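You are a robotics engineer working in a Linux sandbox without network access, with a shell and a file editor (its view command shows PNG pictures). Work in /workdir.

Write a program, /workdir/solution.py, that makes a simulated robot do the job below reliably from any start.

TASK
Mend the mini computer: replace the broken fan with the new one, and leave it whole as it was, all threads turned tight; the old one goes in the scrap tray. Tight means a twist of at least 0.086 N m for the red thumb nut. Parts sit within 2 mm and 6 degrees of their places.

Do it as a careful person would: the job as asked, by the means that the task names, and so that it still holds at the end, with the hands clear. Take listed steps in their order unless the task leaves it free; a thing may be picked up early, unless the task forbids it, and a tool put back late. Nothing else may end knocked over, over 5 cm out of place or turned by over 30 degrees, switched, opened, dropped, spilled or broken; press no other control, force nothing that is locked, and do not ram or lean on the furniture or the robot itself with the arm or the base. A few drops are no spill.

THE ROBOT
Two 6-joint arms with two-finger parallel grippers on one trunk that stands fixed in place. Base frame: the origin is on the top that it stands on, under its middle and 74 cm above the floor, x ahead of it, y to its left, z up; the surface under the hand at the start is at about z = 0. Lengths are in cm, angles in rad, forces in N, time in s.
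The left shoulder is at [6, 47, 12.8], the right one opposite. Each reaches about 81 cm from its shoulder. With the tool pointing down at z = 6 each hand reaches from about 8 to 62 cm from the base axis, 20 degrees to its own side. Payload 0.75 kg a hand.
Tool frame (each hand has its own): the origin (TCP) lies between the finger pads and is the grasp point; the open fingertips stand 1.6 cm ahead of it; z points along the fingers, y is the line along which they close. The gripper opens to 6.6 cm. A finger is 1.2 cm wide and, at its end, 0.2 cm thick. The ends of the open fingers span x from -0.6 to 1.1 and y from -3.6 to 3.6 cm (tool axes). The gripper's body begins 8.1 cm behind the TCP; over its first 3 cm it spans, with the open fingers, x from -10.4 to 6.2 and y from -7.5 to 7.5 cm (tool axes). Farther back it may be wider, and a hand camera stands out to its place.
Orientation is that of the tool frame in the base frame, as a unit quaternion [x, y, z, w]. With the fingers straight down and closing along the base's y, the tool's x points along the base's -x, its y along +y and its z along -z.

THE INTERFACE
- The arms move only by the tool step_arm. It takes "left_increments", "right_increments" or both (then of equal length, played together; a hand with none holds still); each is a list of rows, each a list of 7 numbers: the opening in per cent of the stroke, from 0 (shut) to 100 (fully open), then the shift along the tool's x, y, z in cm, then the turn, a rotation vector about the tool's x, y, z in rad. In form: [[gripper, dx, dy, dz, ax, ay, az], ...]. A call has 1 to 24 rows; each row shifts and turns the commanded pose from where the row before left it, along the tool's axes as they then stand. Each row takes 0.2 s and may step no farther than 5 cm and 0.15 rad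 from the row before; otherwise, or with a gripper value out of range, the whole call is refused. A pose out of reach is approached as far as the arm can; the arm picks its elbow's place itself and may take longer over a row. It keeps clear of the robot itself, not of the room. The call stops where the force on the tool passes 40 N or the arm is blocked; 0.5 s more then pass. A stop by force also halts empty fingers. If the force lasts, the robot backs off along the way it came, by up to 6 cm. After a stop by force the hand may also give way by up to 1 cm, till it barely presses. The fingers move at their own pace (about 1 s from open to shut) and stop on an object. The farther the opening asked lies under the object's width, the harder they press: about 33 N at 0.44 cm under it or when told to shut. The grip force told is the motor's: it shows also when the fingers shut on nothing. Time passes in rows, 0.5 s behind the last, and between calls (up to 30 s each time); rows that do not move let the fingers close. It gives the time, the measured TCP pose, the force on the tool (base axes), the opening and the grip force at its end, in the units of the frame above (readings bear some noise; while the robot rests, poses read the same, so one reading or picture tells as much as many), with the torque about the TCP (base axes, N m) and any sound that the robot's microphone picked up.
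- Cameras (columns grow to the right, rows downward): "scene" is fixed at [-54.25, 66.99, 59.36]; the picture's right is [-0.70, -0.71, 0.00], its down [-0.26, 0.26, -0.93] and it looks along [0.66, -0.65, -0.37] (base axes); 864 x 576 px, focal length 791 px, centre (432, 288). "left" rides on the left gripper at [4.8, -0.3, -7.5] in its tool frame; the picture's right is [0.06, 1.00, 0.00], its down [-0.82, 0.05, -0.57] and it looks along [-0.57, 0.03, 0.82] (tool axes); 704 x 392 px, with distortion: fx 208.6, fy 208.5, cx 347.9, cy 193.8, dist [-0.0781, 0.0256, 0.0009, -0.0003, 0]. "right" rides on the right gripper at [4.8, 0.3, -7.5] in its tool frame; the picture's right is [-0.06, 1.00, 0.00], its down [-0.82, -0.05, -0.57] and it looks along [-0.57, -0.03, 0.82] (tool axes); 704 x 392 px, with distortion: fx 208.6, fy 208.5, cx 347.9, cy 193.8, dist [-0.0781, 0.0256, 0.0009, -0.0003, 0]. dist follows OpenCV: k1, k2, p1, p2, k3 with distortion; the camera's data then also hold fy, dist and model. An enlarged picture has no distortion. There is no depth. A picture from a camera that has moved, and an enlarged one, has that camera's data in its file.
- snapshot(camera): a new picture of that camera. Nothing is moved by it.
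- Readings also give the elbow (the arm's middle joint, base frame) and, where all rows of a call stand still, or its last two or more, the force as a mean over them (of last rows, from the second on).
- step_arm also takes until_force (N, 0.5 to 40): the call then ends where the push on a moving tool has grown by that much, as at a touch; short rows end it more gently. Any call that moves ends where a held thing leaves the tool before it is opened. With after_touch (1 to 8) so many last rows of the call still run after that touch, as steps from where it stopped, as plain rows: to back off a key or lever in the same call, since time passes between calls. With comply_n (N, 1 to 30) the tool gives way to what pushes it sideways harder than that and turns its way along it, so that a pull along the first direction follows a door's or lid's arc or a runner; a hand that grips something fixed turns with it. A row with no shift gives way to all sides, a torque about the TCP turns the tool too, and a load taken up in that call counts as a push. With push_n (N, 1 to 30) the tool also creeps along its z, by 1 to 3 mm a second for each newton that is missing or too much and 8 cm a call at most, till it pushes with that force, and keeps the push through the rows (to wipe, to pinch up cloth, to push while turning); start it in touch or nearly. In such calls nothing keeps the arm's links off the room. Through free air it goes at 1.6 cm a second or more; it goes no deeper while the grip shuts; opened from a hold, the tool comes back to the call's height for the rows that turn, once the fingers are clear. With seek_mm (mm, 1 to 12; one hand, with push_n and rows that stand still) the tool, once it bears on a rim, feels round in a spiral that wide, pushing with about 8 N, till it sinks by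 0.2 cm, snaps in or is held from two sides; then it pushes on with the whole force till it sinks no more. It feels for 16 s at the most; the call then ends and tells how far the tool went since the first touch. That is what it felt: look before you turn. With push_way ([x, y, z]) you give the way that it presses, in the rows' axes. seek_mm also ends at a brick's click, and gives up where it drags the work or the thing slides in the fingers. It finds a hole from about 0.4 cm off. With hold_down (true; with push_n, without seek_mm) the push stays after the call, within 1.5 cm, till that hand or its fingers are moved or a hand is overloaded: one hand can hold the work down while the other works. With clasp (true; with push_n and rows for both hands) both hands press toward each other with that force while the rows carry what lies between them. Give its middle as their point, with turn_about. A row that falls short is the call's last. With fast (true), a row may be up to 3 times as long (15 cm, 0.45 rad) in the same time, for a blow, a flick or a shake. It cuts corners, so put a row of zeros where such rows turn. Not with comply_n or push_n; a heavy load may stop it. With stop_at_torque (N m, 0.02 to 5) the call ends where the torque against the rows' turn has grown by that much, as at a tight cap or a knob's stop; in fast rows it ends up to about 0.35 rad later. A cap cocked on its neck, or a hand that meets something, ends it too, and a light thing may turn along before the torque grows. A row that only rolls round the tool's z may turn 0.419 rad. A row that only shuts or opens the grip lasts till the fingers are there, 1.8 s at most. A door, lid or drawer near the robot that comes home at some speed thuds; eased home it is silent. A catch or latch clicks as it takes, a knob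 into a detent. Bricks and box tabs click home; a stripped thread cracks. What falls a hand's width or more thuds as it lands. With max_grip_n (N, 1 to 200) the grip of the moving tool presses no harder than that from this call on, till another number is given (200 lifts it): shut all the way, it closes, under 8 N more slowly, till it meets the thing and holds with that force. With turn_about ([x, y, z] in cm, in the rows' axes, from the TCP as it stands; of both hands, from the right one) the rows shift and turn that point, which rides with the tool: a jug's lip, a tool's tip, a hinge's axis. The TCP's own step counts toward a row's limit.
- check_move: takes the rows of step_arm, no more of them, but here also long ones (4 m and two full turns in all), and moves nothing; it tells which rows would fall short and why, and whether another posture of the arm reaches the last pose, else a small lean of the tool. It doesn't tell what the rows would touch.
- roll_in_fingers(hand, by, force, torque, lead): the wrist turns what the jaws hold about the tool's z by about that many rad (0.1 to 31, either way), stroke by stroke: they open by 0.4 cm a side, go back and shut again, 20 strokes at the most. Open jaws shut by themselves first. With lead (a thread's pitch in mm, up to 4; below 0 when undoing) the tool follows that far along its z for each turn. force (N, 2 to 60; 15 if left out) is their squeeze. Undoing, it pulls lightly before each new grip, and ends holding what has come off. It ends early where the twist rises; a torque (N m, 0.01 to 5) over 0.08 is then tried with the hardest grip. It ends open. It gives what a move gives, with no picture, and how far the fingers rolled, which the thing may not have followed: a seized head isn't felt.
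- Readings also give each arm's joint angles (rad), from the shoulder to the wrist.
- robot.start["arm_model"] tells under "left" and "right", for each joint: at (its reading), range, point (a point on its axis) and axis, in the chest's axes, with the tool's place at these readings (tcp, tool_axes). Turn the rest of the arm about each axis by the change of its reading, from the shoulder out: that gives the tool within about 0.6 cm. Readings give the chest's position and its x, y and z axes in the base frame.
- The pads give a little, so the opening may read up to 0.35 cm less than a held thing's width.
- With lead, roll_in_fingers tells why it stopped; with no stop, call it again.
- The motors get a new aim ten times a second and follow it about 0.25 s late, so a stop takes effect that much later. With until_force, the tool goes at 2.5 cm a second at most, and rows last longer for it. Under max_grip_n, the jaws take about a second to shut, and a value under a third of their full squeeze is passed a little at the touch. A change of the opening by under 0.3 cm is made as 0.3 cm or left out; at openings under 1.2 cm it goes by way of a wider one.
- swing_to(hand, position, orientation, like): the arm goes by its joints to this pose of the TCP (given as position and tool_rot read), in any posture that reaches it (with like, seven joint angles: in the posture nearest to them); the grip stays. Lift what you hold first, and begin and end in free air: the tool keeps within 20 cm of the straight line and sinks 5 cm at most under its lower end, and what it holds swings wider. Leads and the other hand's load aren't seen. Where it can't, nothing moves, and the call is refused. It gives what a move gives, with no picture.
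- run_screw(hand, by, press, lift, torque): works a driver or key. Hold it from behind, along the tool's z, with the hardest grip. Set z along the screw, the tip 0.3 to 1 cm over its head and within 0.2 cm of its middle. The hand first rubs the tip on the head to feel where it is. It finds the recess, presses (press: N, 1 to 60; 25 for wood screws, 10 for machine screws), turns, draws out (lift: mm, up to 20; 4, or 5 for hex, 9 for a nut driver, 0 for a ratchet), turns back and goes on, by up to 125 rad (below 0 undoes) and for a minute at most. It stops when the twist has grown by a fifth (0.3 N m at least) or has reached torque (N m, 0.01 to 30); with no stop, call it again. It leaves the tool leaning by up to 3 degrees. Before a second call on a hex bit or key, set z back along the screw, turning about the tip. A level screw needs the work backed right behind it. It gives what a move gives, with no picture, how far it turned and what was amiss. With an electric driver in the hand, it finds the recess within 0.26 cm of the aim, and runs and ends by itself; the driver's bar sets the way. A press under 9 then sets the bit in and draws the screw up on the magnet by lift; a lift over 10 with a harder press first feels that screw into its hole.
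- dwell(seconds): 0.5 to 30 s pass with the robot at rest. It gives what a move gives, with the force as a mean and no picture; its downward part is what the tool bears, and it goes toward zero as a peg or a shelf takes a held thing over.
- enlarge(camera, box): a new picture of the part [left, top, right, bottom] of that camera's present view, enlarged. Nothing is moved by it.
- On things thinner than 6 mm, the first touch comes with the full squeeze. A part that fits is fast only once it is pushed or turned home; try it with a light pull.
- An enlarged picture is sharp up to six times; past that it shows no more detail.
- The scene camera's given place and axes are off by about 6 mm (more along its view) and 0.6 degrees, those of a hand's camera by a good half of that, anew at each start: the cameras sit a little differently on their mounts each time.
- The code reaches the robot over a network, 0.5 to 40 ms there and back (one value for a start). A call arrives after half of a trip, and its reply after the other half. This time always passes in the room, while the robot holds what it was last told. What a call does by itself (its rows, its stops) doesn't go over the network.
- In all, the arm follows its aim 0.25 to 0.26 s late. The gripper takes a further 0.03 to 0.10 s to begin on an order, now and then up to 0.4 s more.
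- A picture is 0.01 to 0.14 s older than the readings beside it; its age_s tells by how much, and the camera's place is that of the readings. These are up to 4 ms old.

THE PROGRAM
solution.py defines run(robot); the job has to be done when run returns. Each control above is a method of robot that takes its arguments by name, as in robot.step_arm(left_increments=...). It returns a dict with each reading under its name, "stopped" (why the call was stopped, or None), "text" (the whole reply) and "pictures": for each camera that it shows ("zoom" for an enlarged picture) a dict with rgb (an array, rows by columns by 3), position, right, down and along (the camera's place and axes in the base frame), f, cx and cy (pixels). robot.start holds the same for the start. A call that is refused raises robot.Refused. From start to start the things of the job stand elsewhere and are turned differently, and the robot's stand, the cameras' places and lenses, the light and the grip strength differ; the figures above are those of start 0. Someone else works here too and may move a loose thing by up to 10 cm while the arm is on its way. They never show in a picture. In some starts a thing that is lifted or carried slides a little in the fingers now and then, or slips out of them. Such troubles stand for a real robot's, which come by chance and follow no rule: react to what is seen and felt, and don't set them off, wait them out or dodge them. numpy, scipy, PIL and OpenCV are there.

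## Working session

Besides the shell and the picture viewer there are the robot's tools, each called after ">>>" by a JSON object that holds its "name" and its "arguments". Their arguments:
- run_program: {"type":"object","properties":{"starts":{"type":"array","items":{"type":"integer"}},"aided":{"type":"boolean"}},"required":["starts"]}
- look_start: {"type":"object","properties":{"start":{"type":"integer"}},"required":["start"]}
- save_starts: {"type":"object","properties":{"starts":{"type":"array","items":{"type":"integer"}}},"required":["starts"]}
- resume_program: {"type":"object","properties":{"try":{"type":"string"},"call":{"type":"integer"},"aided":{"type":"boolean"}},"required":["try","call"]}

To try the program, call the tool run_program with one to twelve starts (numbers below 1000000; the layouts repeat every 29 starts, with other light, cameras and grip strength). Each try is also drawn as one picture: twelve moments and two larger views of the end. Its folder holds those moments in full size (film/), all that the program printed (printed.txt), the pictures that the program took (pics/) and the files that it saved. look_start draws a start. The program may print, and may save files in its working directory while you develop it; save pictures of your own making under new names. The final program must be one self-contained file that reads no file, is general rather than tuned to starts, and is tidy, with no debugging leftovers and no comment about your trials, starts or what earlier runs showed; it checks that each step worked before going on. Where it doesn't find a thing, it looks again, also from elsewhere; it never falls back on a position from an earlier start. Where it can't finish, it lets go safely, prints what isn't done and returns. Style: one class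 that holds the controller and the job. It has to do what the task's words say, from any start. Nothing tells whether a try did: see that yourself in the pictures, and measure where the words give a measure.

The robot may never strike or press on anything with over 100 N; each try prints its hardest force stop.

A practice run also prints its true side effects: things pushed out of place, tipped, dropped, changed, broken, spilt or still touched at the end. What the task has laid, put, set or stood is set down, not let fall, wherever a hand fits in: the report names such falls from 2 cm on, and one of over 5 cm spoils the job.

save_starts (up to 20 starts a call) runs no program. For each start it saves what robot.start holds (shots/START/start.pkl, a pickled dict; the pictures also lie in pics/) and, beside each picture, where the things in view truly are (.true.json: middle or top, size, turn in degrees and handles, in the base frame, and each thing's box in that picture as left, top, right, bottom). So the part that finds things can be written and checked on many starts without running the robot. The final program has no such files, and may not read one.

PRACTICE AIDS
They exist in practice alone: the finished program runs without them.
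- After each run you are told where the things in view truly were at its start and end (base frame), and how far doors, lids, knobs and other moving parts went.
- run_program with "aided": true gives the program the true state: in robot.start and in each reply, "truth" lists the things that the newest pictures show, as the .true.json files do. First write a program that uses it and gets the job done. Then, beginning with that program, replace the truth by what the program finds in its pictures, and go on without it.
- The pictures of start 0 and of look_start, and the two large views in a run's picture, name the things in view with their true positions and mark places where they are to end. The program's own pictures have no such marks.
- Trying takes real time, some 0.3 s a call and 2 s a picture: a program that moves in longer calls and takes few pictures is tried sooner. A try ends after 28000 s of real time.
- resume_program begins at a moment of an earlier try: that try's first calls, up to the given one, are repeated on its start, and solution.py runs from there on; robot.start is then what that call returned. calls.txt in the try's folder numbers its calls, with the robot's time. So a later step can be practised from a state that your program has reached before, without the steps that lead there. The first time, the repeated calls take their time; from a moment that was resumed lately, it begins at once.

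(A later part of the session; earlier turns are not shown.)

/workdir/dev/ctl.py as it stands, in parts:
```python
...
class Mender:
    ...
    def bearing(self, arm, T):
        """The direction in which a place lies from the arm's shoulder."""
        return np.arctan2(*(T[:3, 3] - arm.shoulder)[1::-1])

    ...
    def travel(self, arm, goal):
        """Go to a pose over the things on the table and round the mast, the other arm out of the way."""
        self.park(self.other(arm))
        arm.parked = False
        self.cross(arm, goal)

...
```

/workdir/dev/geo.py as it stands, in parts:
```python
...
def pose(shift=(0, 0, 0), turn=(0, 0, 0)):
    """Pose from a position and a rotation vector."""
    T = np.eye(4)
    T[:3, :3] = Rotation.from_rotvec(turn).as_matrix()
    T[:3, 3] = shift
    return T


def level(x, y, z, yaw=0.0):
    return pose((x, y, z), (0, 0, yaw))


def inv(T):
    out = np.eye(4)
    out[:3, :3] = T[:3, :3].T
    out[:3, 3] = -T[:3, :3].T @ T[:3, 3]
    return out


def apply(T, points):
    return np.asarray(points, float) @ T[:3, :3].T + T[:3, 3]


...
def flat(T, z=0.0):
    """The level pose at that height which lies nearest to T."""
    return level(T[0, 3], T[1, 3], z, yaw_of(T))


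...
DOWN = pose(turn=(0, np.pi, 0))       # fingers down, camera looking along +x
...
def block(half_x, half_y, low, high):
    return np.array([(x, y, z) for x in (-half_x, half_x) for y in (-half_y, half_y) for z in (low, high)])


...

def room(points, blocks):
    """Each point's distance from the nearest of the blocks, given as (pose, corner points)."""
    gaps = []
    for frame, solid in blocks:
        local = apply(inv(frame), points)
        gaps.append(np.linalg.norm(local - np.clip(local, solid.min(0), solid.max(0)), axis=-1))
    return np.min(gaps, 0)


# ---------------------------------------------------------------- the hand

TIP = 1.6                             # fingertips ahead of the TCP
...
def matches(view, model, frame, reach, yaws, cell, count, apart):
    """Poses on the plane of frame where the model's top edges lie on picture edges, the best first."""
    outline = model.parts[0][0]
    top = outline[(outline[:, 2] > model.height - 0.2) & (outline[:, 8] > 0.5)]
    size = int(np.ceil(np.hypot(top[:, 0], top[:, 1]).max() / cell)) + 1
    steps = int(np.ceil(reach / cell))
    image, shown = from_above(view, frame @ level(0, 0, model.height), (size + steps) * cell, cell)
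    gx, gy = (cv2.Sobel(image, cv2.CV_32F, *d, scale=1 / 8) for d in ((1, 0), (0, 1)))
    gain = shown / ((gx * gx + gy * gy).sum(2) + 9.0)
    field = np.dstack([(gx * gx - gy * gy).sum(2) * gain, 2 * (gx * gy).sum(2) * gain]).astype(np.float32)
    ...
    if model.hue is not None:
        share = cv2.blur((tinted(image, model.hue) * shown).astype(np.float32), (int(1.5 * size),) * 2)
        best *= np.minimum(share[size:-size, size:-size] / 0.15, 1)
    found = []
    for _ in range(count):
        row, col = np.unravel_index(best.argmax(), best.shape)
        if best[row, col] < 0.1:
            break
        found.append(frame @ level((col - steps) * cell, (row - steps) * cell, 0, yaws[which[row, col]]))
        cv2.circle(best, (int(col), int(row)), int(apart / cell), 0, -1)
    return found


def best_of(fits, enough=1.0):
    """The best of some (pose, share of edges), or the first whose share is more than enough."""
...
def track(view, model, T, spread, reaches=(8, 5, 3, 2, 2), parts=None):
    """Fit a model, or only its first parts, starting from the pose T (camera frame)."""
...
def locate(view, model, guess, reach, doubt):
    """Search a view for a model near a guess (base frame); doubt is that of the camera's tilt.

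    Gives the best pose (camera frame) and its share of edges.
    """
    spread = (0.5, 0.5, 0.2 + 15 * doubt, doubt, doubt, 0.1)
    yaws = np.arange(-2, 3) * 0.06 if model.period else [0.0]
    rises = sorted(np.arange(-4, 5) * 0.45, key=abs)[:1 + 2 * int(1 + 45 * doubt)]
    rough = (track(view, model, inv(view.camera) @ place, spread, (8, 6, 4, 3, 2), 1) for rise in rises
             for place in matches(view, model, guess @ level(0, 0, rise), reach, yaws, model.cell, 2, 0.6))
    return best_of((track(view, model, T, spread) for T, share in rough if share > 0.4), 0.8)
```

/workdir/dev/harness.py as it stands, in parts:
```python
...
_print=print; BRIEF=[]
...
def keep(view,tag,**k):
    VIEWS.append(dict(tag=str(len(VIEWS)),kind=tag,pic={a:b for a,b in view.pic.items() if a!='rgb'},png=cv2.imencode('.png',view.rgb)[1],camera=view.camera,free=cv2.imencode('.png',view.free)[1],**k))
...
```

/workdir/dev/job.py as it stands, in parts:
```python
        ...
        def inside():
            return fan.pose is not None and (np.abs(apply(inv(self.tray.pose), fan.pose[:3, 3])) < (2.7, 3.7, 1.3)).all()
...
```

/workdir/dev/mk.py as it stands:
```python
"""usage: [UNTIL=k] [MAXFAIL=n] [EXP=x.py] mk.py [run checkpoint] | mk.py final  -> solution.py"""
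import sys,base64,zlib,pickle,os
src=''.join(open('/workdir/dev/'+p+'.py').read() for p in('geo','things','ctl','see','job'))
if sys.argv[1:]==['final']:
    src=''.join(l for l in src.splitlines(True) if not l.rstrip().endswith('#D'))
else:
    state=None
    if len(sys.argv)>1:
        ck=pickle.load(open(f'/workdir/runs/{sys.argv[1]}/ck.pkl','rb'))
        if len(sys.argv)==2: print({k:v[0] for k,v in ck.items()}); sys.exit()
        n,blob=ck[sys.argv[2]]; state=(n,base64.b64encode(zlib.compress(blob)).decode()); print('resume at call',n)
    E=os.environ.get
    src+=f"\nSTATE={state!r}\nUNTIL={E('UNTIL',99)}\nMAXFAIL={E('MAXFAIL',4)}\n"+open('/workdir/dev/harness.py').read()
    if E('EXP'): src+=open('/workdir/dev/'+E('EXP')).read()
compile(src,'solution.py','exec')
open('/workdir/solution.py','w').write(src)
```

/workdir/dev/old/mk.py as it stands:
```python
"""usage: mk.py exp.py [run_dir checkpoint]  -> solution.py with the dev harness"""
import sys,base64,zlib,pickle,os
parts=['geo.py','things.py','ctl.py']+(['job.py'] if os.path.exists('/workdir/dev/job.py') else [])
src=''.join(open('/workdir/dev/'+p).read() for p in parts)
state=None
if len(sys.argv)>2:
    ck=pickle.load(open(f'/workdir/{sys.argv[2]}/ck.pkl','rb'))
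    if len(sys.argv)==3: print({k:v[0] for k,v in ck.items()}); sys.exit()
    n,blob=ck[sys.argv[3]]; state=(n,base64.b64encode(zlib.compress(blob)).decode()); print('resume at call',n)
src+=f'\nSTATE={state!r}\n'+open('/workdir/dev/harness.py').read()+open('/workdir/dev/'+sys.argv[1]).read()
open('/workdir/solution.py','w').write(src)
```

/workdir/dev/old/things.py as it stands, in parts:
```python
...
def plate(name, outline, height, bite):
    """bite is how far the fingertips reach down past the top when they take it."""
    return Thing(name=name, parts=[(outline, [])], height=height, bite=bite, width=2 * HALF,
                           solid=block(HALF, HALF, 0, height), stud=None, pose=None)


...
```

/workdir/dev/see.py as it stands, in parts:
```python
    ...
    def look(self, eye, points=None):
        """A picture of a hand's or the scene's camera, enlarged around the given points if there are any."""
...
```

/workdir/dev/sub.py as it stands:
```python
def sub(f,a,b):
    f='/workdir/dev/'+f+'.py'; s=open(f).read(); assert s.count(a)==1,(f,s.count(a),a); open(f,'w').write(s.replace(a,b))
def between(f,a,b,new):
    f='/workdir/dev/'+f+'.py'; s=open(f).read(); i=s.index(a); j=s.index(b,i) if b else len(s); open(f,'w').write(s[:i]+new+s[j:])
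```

View /workdir/m1.png

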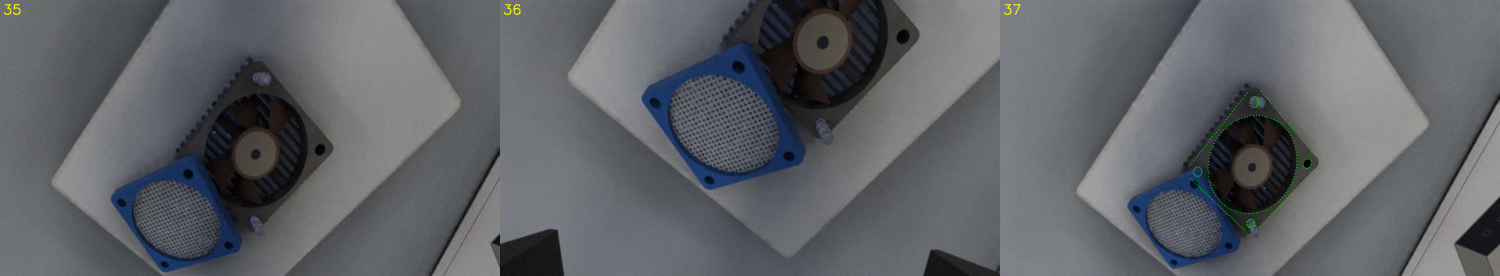

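```bash
cd /workdir; mkdir -p dev/old/v45; cp dev/{geo,things,ctl,see,job}.py dev/old/v45/; cat > /tmp/ed5.py <<'E'
exec(open('/workdir/dev/sub.py').read())
between('geo','def room(','# ---------------------------------------------------------------- the hand','''def room(points, blocks):
    """Each point's distance from the nearest of the blocks, given as (pose, corner points); negative inside."""
    gaps = []
    for frame, solid in blocks:
        local = apply(inv(frame), points)
        beyond = np.maximum(solid.min(0) - local, local - solid.max(0))
        gaps.append(np.linalg.norm(np.maximum(beyond, 0), axis=-1) + np.minimum(beyond.max(-1), 0))
    return np.min(gaps, 0)


''')
sub('geo','''"""Poses on the plane of frame where the model's top edges lie on picture edges, the best first."""''',
 '''"""Places on the plane of frame where the model's top edges lie on picture edges, as (pose, score)."""''')
sub('geo','''        found.append(frame @ level((col - steps) * cell, (row - steps) * cell, 0, yaws[which[row, col]]))
''','''        place = level((col - steps) * cell, (row - steps) * cell, 0, yaws[which[row, col]])
        found.append((frame @ place, best[row, col]))
''')
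sub('geo',"             for place in matches(view, model, guess @ level(0, 0, rise)","             for place, _ in matches(view, model, guess @ level(0, 0, rise)")
sub('geo','''    return best_of((track(view, model, T, spread) for T, share in rough if share > 0.4), 0.8)
''','''    return best_of((track(view, model, T, spread) for T, share in rough if share > 0.4), 0.8)


def leaning_fits(view, plate, point, reach):
    """Fits of a plate that may lean any way at any height near a point of the table, the likeliest first."""
    planes = (pose((*point, height), (tilt * np.cos(way), tilt * np.sin(way), 0)) @ level(0, 0, -plate.height)
              for height, tilt in product(np.arange(1, 10, 2), np.arange(0, 1.3, 0.25))
              for way in np.linspace(0, 2 * np.pi, int(1 + 20 * np.sin(tilt)), endpoint=False))
    found = [match for plane in planes if apply(inv(plane) @ view.camera, (0, 0, 0))[2] > 8
             for match in matches(view, plate, plane, reach, np.arange(12) * np.pi / 24, 0.15, 2, 1.5)]
    for place, _ in sorted(found, key=lambda match: -match[1])[:150]:
        T = inv(view.camera) @ place
        for reaches in ((12, 9, 6, 4), (6, 4, 3, 2, 2)):
            T, share = track(view, plate, T, (0.5, 0.5, 1.5, 0.3, 0.3, 0.2), reaches)
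        yield view.camera @ T, share
''')
E
python3 /tmp/ed5.py; cat dev/off.py | head -20; cat > dev/z5.py <<'E'
def tell(m,tag,name):
    m.look(m.scene)
    for t in m.robot.truth or []:
        if name in t['name']: _print(tag,t['name'],apply(inv(flat(m.pc)),t['centre']).round(1),'tilt',t['tilt'],'z',t['foot_top_z'])
def exp(m):
    arm=m.worker; th=m.filter; last=th.pose
    over = level(*last[:2, 3], 21, m.bearing(arm, last))
    for ahead, side in ((3, 0), (-6, 4), (10, -4)):
        m.travel(arm,over @ level(ahead, side, 0) @ DOWN); m.look(arm)
        keep(m.look(arm,apply(last,block(8,8,0,8))),'lean',last=last)
E
EXP=z5.py python3 dev/mk.py 045_start48 d0
```

```text
# offline helpers
import pickle,sys,os
exec(open('/workdir/dev/geo.py').read()); exec(open('/workdir/dev/things.py').read())
np.set_printoptions(precision=3,suppress=True,linewidth=200)
def load(run):
    out={}
    for v in pickle.load(open(f'/workdir/runs/{run}/views.pkl','rb')):
        pic=dict(v['pic'],rgb=cv2.imdecode(v['png'],1))
        w=view_of(pic,v['camera']); w.free=cv2.imdecode(v['free'],0)
        for k in v:
            if k not in('pic','png','free','camera'): setattr(w,k,v[k])
        out[v['tag']]=w
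    return out
def overlay(view,items,name=None,s=2):
    im=cv2.resize(view.rgb[...,::-1].copy(),None,fx=s,fy=s,interpolation=cv2.INTER_CUBIC)
    for o,T in items:
        for u in project(view.pic,apply(T,showing(view,o,T)[:,:3])): cv2.circle(im,tuple(np.round((u*s+(s-1)/2)*16).astype(int)),14,(0,255,0),-1,cv2.LINE_AA,4)
    if name: cv2.imwrite(name,im)
    return im
def rect(view,T,z,half,cell,c=(0,0)):
resume at call 291
```

```bash
cd /workdir/dev; wc -l geo.py things.py ctl.py see.py job.py harness.py mk.py; cat geo.py things.py
```

```text
  419 geo.py
   74 things.py
  265 ctl.py
  309 see.py
  522 job.py
   50 harness.py
   16 mk.py
 1655 total
"""Replace the fan of the mini computer.

Lengths are in cm, angles in rad.  A pose is a 4 x 4 matrix.  A thing's own frame has its origin
in the middle of its underside.
"""
from contextlib import suppress
from itertools import product, takewhile
from types import SimpleNamespace

import cv2
import numpy as np
from scipy.optimize import least_squares
from scipy.spatial.transform import Rotation


# ---------------------------------------------------------------- poses

def pose(shift=(0, 0, 0), turn=(0, 0, 0)):
    """Pose from a position and a rotation vector."""
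    T = np.eye(4)
    T[:3, :3] = Rotation.from_rotvec(turn).as_matrix()
    T[:3, 3] = shift
    return T


def level(x, y, z, yaw=0.0):
    return pose((x, y, z), (0, 0, yaw))


def inv(T):
    out = np.eye(4)
    out[:3, :3] = T[:3, :3].T
    out[:3, 3] = -T[:3, :3].T @ T[:3, 3]
    return out


def apply(T, points):
    return np.asarray(points, float) @ T[:3, :3].T + T[:3, 3]


def turn_of(T):
    return Rotation.from_matrix(T[:3, :3]).as_rotvec()


def yaw_of(T):
    return np.arctan2(T[1, 0], T[0, 0])


def tilt_of(T):
    return np.arccos(min(1.0, T[2, 2]))


def twist(T):
    """Position and rotation vector of a pose, as six numbers."""
    return np.r_[T[:3, 3], turn_of(T)]


def nudge(T, step):
    return T @ pose(step[:3], step[3:])


def wrap(angle, period=2 * np.pi):
    return (angle + period / 2) % period - period / 2


def flat(T, z=0.0):
    """The level pose at that height which lies nearest to T."""
    return level(T[0, 3], T[1, 3], z, yaw_of(T))


def righted(T, height):
    """The level pose that shares with T the point at that height on its axis."""
    return level(*apply(T, (0, 0, height)), yaw_of(T)) @ level(0, 0, -height)


DOWN = pose(turn=(0, np.pi, 0))       # fingers down, camera looking along +x


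# ---------------------------------------------------------------- kinematics

JOINTS = [0, 1, 3, 4, 5, 6]           # the readings that belong to real joints
STIFFNESS = np.array([43, 265, 227, 78, 37, 10.4])     # of the joints, N m per rad
SHOULDER_SPARE = 11.0                 # what the shoulder's motor gives beyond the arm's weight, N m


def forward(arm, q):
    """Tool pose and Jacobian at the joint angles q."""
    R, t, axes, points = np.eye(3), np.zeros(3), [], []
    turns = Rotation.from_rotvec(arm.axes * (q - arm.zero)[:, None]).as_matrix()
    for axis, point, turn in zip(arm.axes, arm.points, turns):
        axes.append(R @ axis)
        points.append(R @ point + t)
        t = t + R @ (point - turn @ point)
        R = R @ turn
    T = np.eye(4)
    T[:3, :3], T[:3, 3] = R, t
    T = T @ arm.tool
    return T, np.vstack([np.cross(axes, T[:3, 3] - np.array(points)).T, np.transpose(axes)])


def inverse(arm, goal, q):
    """Joint angles near q that give the tool pose, or None."""
    q = np.array(q, float)
    for _ in range(60):
        T, jacobian = forward(arm, q)
        miss = np.r_[goal[:3, 3] - T[:3, 3], turn_of(goal @ inv(T))]
        if np.abs(miss).max() < 1e-6:
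            return q
        step = np.linalg.lstsq(jacobian, miss, rcond=None)[0]
        q += step * min(1.0, 0.3 / np.abs(step).max())
    return None


def give(arm, q, point):
    """How far the joints, and a point on the tool, give way to one newton that pushes it upward."""
    T, jacobian = forward(arm, q)
    lever = jacobian[2] + np.cross(jacobian[3:].T, point - T[:3, 3])[:, 2]
    turns = lever / 100 / STIFFNESS
    return turns, lever @ turns


# ---------------------------------------------------------------- outlines and solids
# An outline is an array of edge points: position, tangent and the normal of the face that must
# be turned to the camera for the point to show.

UP = (0, 0, 1)


def line(a, b, n, face=UP):
    a, b = np.array(a, float), np.array(b, float)
    along = (np.arange(n) + 0.5) / n
    return np.c_[a + np.outer(along, b - a), np.tile(np.r_[(b - a) / np.linalg.norm(b - a), face], (n, 1))]


def ring(x, y, z, radius, n, side=0):
    """A level circle; side is 1 for the foot of an outer wall and -1 for that of an inner wall."""
    a = (np.arange(n) + 0.5) / n * 2 * np.pi
    c, s, o = np.cos(a), np.sin(a), np.zeros(n)
    return np.c_[x + radius * c, y + radius * s, o + z, -s, c, o, side * c, side * s, o + (side == 0)]


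def rectangle(half_x, half_y, z, corner, n):
    return np.vstack([side for s in (1, -1) for side in (
        line((s * half_x, corner - half_y, z), (s * half_x, half_y - corner, z), n),
        line((corner - half_x, s * half_y, z), (half_x - corner, s * half_y, z), n))])


def moved(T, outline):
    R = T[:3, :3].T
    return np.c_[apply(T, outline[:, :3]), outline[:, 3:6] @ R, outline[:, 6:] @ R]


def fourfold(*outlines):
    return np.vstack([moved(level(0, 0, 0, k * np.pi / 2), o) for k in range(4) for o in outlines])


def block(half_x, half_y, low, high):
    return np.array([(x, y, z) for x in (-half_x, half_x) for y in (-half_y, half_y) for z in (low, high)])


def drum(x, y, radius, low, high):
    return np.vstack([ring(x, y, z, radius, 16)[:, :3] for z in (low, high)])


def room(points, blocks):
    """Each point's distance from the nearest of the blocks, given as (pose, corner points); negative inside."""
    gaps = []
    for frame, solid in blocks:
        local = apply(inv(frame), points)
        beyond = np.maximum(solid.min(0) - local, local - solid.max(0))
        gaps.append(np.linalg.norm(np.maximum(beyond, 0), axis=-1) + np.minimum(beyond.max(-1), 0))
    return np.min(gaps, 0)


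# ---------------------------------------------------------------- the hand

TIP = 1.6                             # fingertips ahead of the TCP
TIP_NEAR, TIP_FAR, TIP_THICK = 0.871, -0.132, 0.155
PAD = (TIP_NEAR + TIP_FAR) / 2        # the pads' middle, along the tool's x


def finger_outline(width):
    parts = []
    for s in (1, -1):
        near, far = np.array([TIP_NEAR, s * width / 2, TIP]), np.array([TIP_FAR, s * width / 2, TIP])
        back = near + (0, s * TIP_THICK, 0)
        up_back, up_far = np.array([0.182, s * 0.509, -1]), np.array([-0.349, s * 0.098, -1])
        face = (1, 0, -1)
        parts += [line(0.9 * near + 0.1 * far, 0.1 * near + 0.9 * far, 20, face),
                  line(back + 0.08 * up_back, back + 0.9 * up_back, 20, face),
                  line(far + 0.1 * up_far, far + 2.0 * up_far, 20, face)]
    return np.vstack(parts)


def finger_solids(width):
    """Corner points of convex solids that cover what the fingers hide from the hand camera."""
    solids = []
    for s in (1, -1):
        y = width / 2
        tip = [(TIP_NEAR, y, TIP), (TIP_FAR, y, TIP), (TIP_NEAR, y + TIP_THICK, TIP),
               (1.8, y + 2.7, -3.4), (-2.6, y + 0.6, -5.4), (1.9, y + 0.5, -4.0)]
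        root = [(2.85, y + 0.5, -4.2), (2.85, y + 3.6, -4.2), (-2.6, y + 0.6, -5.4),
                (2.0, y + 6.0, -6.0), (2.0, y + 0.5, -7.0)]
        solids += [np.array(tip) * (1, s, 1), np.array(root) * (1, s, 1)]
    return solids


def hand_solids(opening):
    """Blocks that cover the hand: the fingers in slices, their rail, the camera, a bracket, the wrist."""
    spans = [(max(TIP_FAR - 0.35 * back, -2.6), min(TIP_NEAR + 0.18 * back, 2.6),
              min(opening / 2 + TIP_THICK + 0.51 * back, 7.5), TIP - back, TIP - back + 0.5)
             for back in np.arange(0.5, 10.1, 0.5)]
    spans += [(-2.6, 2.6, 7.5, -11.1, -7.7), (2.6, 6.2, 1.3, -9.5, -6.8),
              (-11.3, -2.6, 2.2, -13.5, -9.3), (-3.8, 3.8, 3.8, -22.0, -11.1)]
    return [block((near - far) / 2, half, low, high) + ((near + far) / 2, 0, 0)
            for far, near, half, low, high in spans]


def hand_points(opening):
    """Points spread through the hand, at most 1.5 cm apart."""
    grids = [np.meshgrid(*(np.linspace(low, high, int((high - low) / 1.5) + 2)
                           for low, high in zip(solid.min(0), solid.max(0)))) for solid in hand_solids(opening)]
    return np.vstack([np.reshape(grid, (3, -1)).T for grid in grids])


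def pressing(point, bearing, roll, back):
    """Pose of the tool that leans on a point along a bearing (back = 0) or is on its way there (up to 1)."""
    return (level(0, 0, 8 * back) @ level(*point, bearing) @ pose(turn=(0, -1.08 - 0.17 * back, 0))
            @ DOWN @ level(0, 0, 0, roll) @ pose((-TIP_NEAR, 0, -TIP - 9 * back)))


# ---------------------------------------------------------------- pictures

def project(pic, points):
    """Pixels of points that are given in the camera's frame."""
    u = points[..., :2] / np.maximum(points[..., 2:], 0.05)
    if pic.get('dist') is not None:
        k1, k2, p1, p2, k3 = pic['dist']
        x, y = u[..., 0], u[..., 1]
        r2 = np.minimum(x * x + y * y, 6.0)
        s = 1 + r2 * (k1 + r2 * (k2 + r2 * k3))
        u = np.stack([x * s + 2 * p1 * x * y + p2 * (r2 + 2 * x * x),
                      y * s + 2 * p2 * x * y + p1 * (r2 + 2 * y * y)], -1)
    return u * (pic['f'], pic.get('fy', pic['f'])) + (pic['cx'] - 0.5, pic['cy'] - 0.5)


def view_of(pic, camera, solids=()):
    """A picture made ready for edge finding; solids (camera frame) hide what lies behind them."""
    rgb = np.asarray(pic['rgb'])
    view = SimpleNamespace(pic=pic, camera=camera, rgb=rgb, free=np.ones(rgb.shape[:2], np.uint8))
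    view.smooth = cv2.GaussianBlur(np.sqrt(rgb.astype(np.float32) * 255 + 255), (0, 0), 0.8)
    view.free[:3] = view.free[-3:] = view.free[:, :3] = view.free[:, -3:] = 0
    return hiding(view, solids)


def hiding(view, solids):
    """The same view with more solids (camera frame) masked out."""
    free = view.free.copy()
    for solid in solids:
        hull = cv2.convexHull(np.clip(project(view.pic, solid), -20000, 20000).round().astype(np.int32))
        cv2.fillConvexPoly(free, hull, 0)
        cv2.polylines(free, [hull], True, 0, 7)
    return SimpleNamespace(**{**vars(view), 'free': free})


def showing(view, outline, T):
    """The points of an outline that the view shows, with the thing at T in the camera's frame."""
    seen = moved(T, outline)
    u = project(view.pic, seen[:, :3]).round().astype(int)
    h, w = view.free.shape
    ok = (seen[:, 2] > 1) & (u >= 0).all(1) & (u[:, 0] < w) & (u[:, 1] < h)
    ok &= (seen[:, :3] * seen[:, 6:]).sum(1) < -0.06 * np.linalg.norm(seen[:, :3], axis=1)
    ok[ok] = view.free[u[ok, 1], u[ok, 0]] > 0
    return outline[ok]


def nearest_edges(view, outline, T, reach):
    """Search across each outline point for a picture edge: its pixel, the normal, and if found."""
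    u = project(view.pic, apply(T, outline[:, :3]))
    along = project(view.pic, apply(T, outline[:, :3] + 0.01 * outline[:, 3:6])) - u
    along /= np.linalg.norm(along, axis=1, keepdims=True) + 1e-12
    normal = np.c_[along[:, 1], -along[:, 0]]
    steps = np.arange(-reach - 1, reach + 1.01, 0.5)
    grid = (u[:, None, None] + steps[None, :, None, None] * normal[:, None, None]
            + np.array([-1.5, 0, 1.5])[None, None, :, None] * along[:, None, None])
    grid = grid.astype(np.float32).reshape(len(u), -1, 2)
    strip = cv2.remap(view.smooth, grid[..., 0], grid[..., 1], cv2.INTER_LINEAR, borderMode=cv2.BORDER_REPLICATE)
    strip = strip.reshape(len(u), len(steps), 3, 3).mean(2)
    slope = np.linalg.norm(strip[:, 2:] - strip[:, :-2], axis=2)
    steps, inner = steps[1:-1], slope[:, 1:-1]
    peaks = (inner >= slope[:, 2:]) & (inner > slope[:, :-2]) & (inner > 2.0)
    merit = peaks * np.sqrt(inner) * np.exp(-0.5 * (steps[1:-1] / (0.7 * reach)) ** 2)
    k, i = merit.argmax(1) + 1, np.arange(len(u))
    a, b, c = slope[i, k - 1], slope[i, k], slope[i, k + 1]
    offset = steps[k] + 0.25 * np.clip((a - c) / np.minimum(a - 2 * b + c, -1e-9), -1, 1)
    return u + offset[:, None] * normal, normal, merit.max(1) > 0


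def fit(view, outline, start, spread, reaches=(6, 4, 3, 2, 2)):
    """Fit a thing's pose (camera frame) to the picture's edges.

    spread tells how far the pose may lie from start, along and about the thing's own axes.
    Gives the pose and the share of the visible outline that lies on edges.
    """
    T, prior = start, np.diag(1 / np.square(spread))
    for reach in reaches:
        seen = showing(view, outline, T)
        if len(seen) < 12:
            return T, 0.0
        points = seen[:, :3]
        edge, normal, found = nearest_edges(view, seen, T, reach)
        for _ in range(3):
            u = project(view.pic, apply(T, points))
            miss = ((edge - u) * normal).sum(1)
            slopes = np.stack([((project(view.pic, apply(nudge(T, d), points)) - u) * normal).sum(1)
                               for d in np.eye(6) * 1e-4], 1) * 1e4
            weight = found / (1 + (miss / (0.25 * reach)) ** 2) / (0.5 * reach) ** 2
            T = nudge(T, np.linalg.solve(slopes.T @ (slopes * weight[:, None]) + prior,
                                         slopes.T @ (weight * miss) - prior @ twist(inv(start) @ T)))
    return T, float(np.mean(found & (np.abs(miss) < 0.8)))


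def from_above(view, frame, half, cell):
    """The picture laid out on a square of the xy plane of frame, and which cells it shows."""
    g = np.arange(-half, half + cell / 2, cell)
    x, y = np.meshgrid(g, g)
    points = apply(inv(view.camera) @ frame, np.stack([x, y, 0 * x], -1))
    u = project(view.pic, points).astype(np.float32)
    blur = 0.4 * cell * view.pic['f'] / max(np.median(points[..., 2]), 5.0)
    smooth = cv2.GaussianBlur(view.smooth, (0, 0), blur) if blur > 0.8 else view.smooth
    shown = cv2.remap(view.free, u[..., 0], u[..., 1], cv2.INTER_NEAREST) * (points[..., 2] > 1)
    return cv2.remap(smooth, u[..., 0], u[..., 1], cv2.INTER_LINEAR, borderMode=cv2.BORDER_REPLICATE), shown


def tinted(image, hue):
    """Which pixels of a smoothed picture are strongly coloured in that hue (degrees)."""
    hsv = cv2.cvtColor(np.square(image / 256), cv2.COLOR_RGB2HSV)
    return (np.abs(wrap(hsv[..., 0] - hue, 360)) < 18) & (hsv[..., 1] > 0.4)


def matches(view, model, frame, reach, yaws, cell, count, apart):
    """Places on the plane of frame where the model's top edges lie on picture edges, as (pose, score)."""
    outline = model.parts[0][0]
    top = outline[(outline[:, 2] > model.height - 0.2) & (outline[:, 8] > 0.5)]
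    size = int(np.ceil(np.hypot(top[:, 0], top[:, 1]).max() / cell)) + 1
    steps = int(np.ceil(reach / cell))
    image, shown = from_above(view, frame @ level(0, 0, model.height), (size + steps) * cell, cell)
    gx, gy = (cv2.Sobel(image, cv2.CV_32F, *d, scale=1 / 8) for d in ((1, 0), (0, 1)))
    gain = shown / ((gx * gx + gy * gy).sum(2) + 9.0)
    field = np.dstack([(gx * gx - gy * gy).sum(2) * gain, 2 * (gx * gy).sum(2) * gain]).astype(np.float32)
    field = cv2.GaussianBlur(field, (0, 0), 0.7)
    scores = []
    for yaw in yaws:
        turned = moved(level(0, 0, 0, yaw), top)
        col, row = (turned[:, :2] / cell + size).round().astype(int).T
        tx, ty = turned[:, 3], turned[:, 4]
        stencil = np.zeros((2 * size + 1, 2 * size + 1, 2), np.float32)
        np.add.at(stencil, (row, col), np.c_[ty * ty - tx * tx, -2 * tx * ty] / len(top))
        scores.append(cv2.matchTemplate(field, stencil, cv2.TM_CCORR))
    best, which = np.max(scores, 0), np.argmax(scores, 0)
    if model.hue is not None:
        share = cv2.blur((tinted(image, model.hue) * shown).astype(np.float32), (int(1.5 * size),) * 2)
        best *= np.minimum(share[size:-size, size:-size] / 0.15, 1)
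    found = []
    for _ in range(count):
        row, col = np.unravel_index(best.argmax(), best.shape)
        if best[row, col] < 0.1:
            break
        place = level((col - steps) * cell, (row - steps) * cell, 0, yaws[which[row, col]])
        found.append((frame @ place, best[row, col]))
        cv2.circle(best, (int(col), int(row)), int(apart / cell), 0, -1)
    return found


def best_of(fits, enough=1.0):
    """The best of some (pose, share of edges), or the first whose share is more than enough."""
    best = (None, 0.0)
    for found in fits:
        if found[1] > best[1]:
            best = found
        if best[1] > enough:
            break
    return best


def track(view, model, T, spread, reaches=(8, 5, 3, 2, 2), parts=None):
    """Fit a model, or only its first parts, starting from the pose T (camera frame)."""
    middle = level(0, 0, model.height)
    outline = np.vstack([showing(hiding(view, [apply(T, s) for s in solids]), part, T)
                         for part, solids in model.parts[:parts]])
    T, share = fit(view, moved(inv(middle), outline), T @ middle, spread, reaches)
    return T @ inv(middle), share


def locate(view, model, guess, reach, doubt):
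    """Search a view for a model near a guess (base frame); doubt is that of the camera's tilt.

    Gives the best pose (camera frame) and its share of edges.
    """
    spread = (0.5, 0.5, 0.2 + 15 * doubt, doubt, doubt, 0.1)
    yaws = np.arange(-2, 3) * 0.06 if model.period else [0.0]
    rises = sorted(np.arange(-4, 5) * 0.45, key=abs)[:1 + 2 * int(1 + 45 * doubt)]
    rough = (track(view, model, inv(view.camera) @ place, spread, (8, 6, 4, 3, 2), 1) for rise in rises
             for place, _ in matches(view, model, guess @ level(0, 0, rise), reach, yaws, model.cell, 2, 0.6))
    return best_of((track(view, model, T, spread) for T, share in rough if share > 0.4), 0.8)


def leaning_fits(view, plate, point, reach):
    """Fits of a plate that may lean any way at any height near a point of the table, the likeliest first."""
    planes = (pose((*point, height), (tilt * np.cos(way), tilt * np.sin(way), 0)) @ level(0, 0, -plate.height)
              for height, tilt in product(np.arange(1, 10, 2), np.arange(0, 1.3, 0.25))
              for way in np.linspace(0, 2 * np.pi, int(1 + 20 * np.sin(tilt)), endpoint=False))
    found = [match for plane in planes if apply(inv(plane) @ view.camera, (0, 0, 0))[2] > 8
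             for match in matches(view, plate, plane, reach, np.arange(12) * np.pi / 24, 0.15, 2, 1.5)]
    for place, _ in sorted(found, key=lambda match: -match[1])[:150]:
        T = inv(view.camera) @ place
        for reaches in ((12, 9, 6, 4), (6, 4, 3, 2, 2)):
            T, share = track(view, plate, T, (0.5, 0.5, 1.5, 0.3, 0.3, 0.2), reaches)
        yield view.camera @ T, share


# ---------------------------------------------------------------- the things
# A model has parts, each an outline with the solids that can hide it; the first part is the one
# searched for, on a grid of that cell size.  period is the turn after which it looks the same.

HALF = 2.5                            # half the side of the fans, the filter and the guard
STUDS = np.array([(-2.0, -2.0, 0.0), (2.0, 2.0, 0.0)])
CASE_TOP, SINK_TOP, STUD_TOP = 3.97, 5.2, 8.8
NUT_RADIUS, NUT_HEIGHT = 0.8, 1.1
THREAD = 0.42                         # how far a nut rises before it is free
TIGHT = 0.086                         # the least twist of a tight nut, N m
TRAY_FLOOR = 0.4
CASE_WEIGHT = 11.0
LIGHT, HARDEST = 15, 200              # limits of the grip; the hardest limits nothing


def plate_outline(height, opening):
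    return np.vstack([fourfold(line((HALF, -2.1, height), (HALF, 2.1, height), 30), ring(2, 2, height, 0.22, 16)),
                      ring(0, 0, height, opening, 100)])


CASE = rectangle(7.975, 6.47, CASE_TOP, 0.5, 55)
CASE_SOLID, STACK_SOLID = block(8, 6.5, 0, CASE_TOP), block(2.7, 2.7, 0, STUD_TOP)
SINK = np.vstack([moved(level(x, 0, 0), edge) for x in np.linspace(-2.53, 2.53, 15) for s in (1, -1) for edge in (
    line((s * 0.083, -1.5, SINK_TOP), (s * 0.083, 1.5, SINK_TOP), 4),
    line((-0.05, s * 2.6, SINK_TOP), (0.05, s * 2.6, SINK_TOP), 2, (0, -s, 0)),
    line((-0.18, s * 2.59, 4.28), (0.18, s * 2.59, 4.28), 2, (0, s, 0)))])
GUARD = np.vstack([plate_outline(0.5, 2.18)] + [ring(0, 0, 0.33, r + s, n) for s in (-0.09, 0.09)
                                                for r, n in ((0.6, 16), (1.145, 28), (1.69, 40))])
FILTER = plate_outline(0.6, 2.285)
FAN = np.vstack([plate_outline(1.5, 2.28), ring(0, 0, 1.47, 0.905, 48), ring(0, 0, 1.47, 0.2, 12)])
BLADES = np.vstack([moved(level(0, 0, 0, k * 2 * np.pi / 7), line((1.15, -0.17, 1.33), (2.0, 0.085, 1.33), 12))
                    for k in range(7)])
NUT = np.vstack([ring(0, 0, NUT_HEIGHT - 0.02, 0.78, 48), ring(0, 0, NUT_HEIGHT - 0.02, 0.225, 16),
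                 ring(0, 0, 0.02, 0.78, 40, side=1)])
LYING_NUT = np.vstack([moved(level(0, 0, NUT_RADIUS, turn), edge) for turn in (0, np.pi) for edge in (
    moved(pose((-NUT_HEIGHT / 2, 0, 0), (0, np.pi / 2, 0)), NUT), line((-0.45, 0.78, 0), (0.45, 0.78, 0), 10))])
TRAY = rectangle(5.45, 6.45, 2.75, 1.2, 40)
QUARTERS, TWELFTHS = np.arange(4) * np.pi / 2, np.arange(12) * np.pi / 6


def studs_above(height):
    return [drum(x, y, 0.22, min(height, STUD_TOP), STUD_TOP) for x, y, _ in STUDS]


def new_shape(outline, solid, period, hue=None, cell=0.06, bite=0.0, yaws=QUARTERS, lying=False):
    """One way in which a thing rests.  The fingers take it from those yaws, their tips bite below its top."""
    return dict(parts=[(outline, [])], solid=solid, height=solid[:, 2].max(), width=np.ptp(solid[:, 1]).round(1),
                period=period, hue=hue, cell=cell, bite=bite, yaws=yaws, lying=lying)


def new_thing(name, *shapes, stud=None):
    """pose is where the thing lies loose, place where it sits in the computer's frame, and astray that it
    has to be looked for.  A plate is taken to bind on one stud, till it shows otherwise."""
    return SimpleNamespace(name=name, shapes=shapes, **shapes[0], stud=stud, binding=STUDS[0],
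                           pose=None, place=None, astray=False)


def new_plate(name, outline, height, bite, hue=None):
    return new_thing(name, new_shape(outline, block(HALF, HALF, 0, height), np.pi / 2, hue, bite=bite))


def new_nut(stud):
    standing = new_shape(NUT, drum(0, 0, NUT_RADIUS, 0, NUT_HEIGHT), 0.0, 0, 0.05, 0.72, TWELFTHS)
    lying = new_shape(LYING_NUT, block(NUT_HEIGHT / 2, NUT_RADIUS, 0, 2 * NUT_RADIUS), np.pi, 0, 0.05, 1.2,
                      (0, np.pi), lying=True)
    return new_thing('thumb nut', standing, lying, stud=stud)


def grip_on(thing, yaw, near=(0, 0, 0)):
    """The tool's pose in the frame of a thing that it takes, with the pads toward the point near."""
    ahead = 0.8 * np.dot((np.cos(yaw), np.sin(yaw), 0), near) + PAD
    return level(0, 0, thing.height - thing.bite + TIP, yaw) @ DOWN @ pose((-ahead, 0, 0))
```

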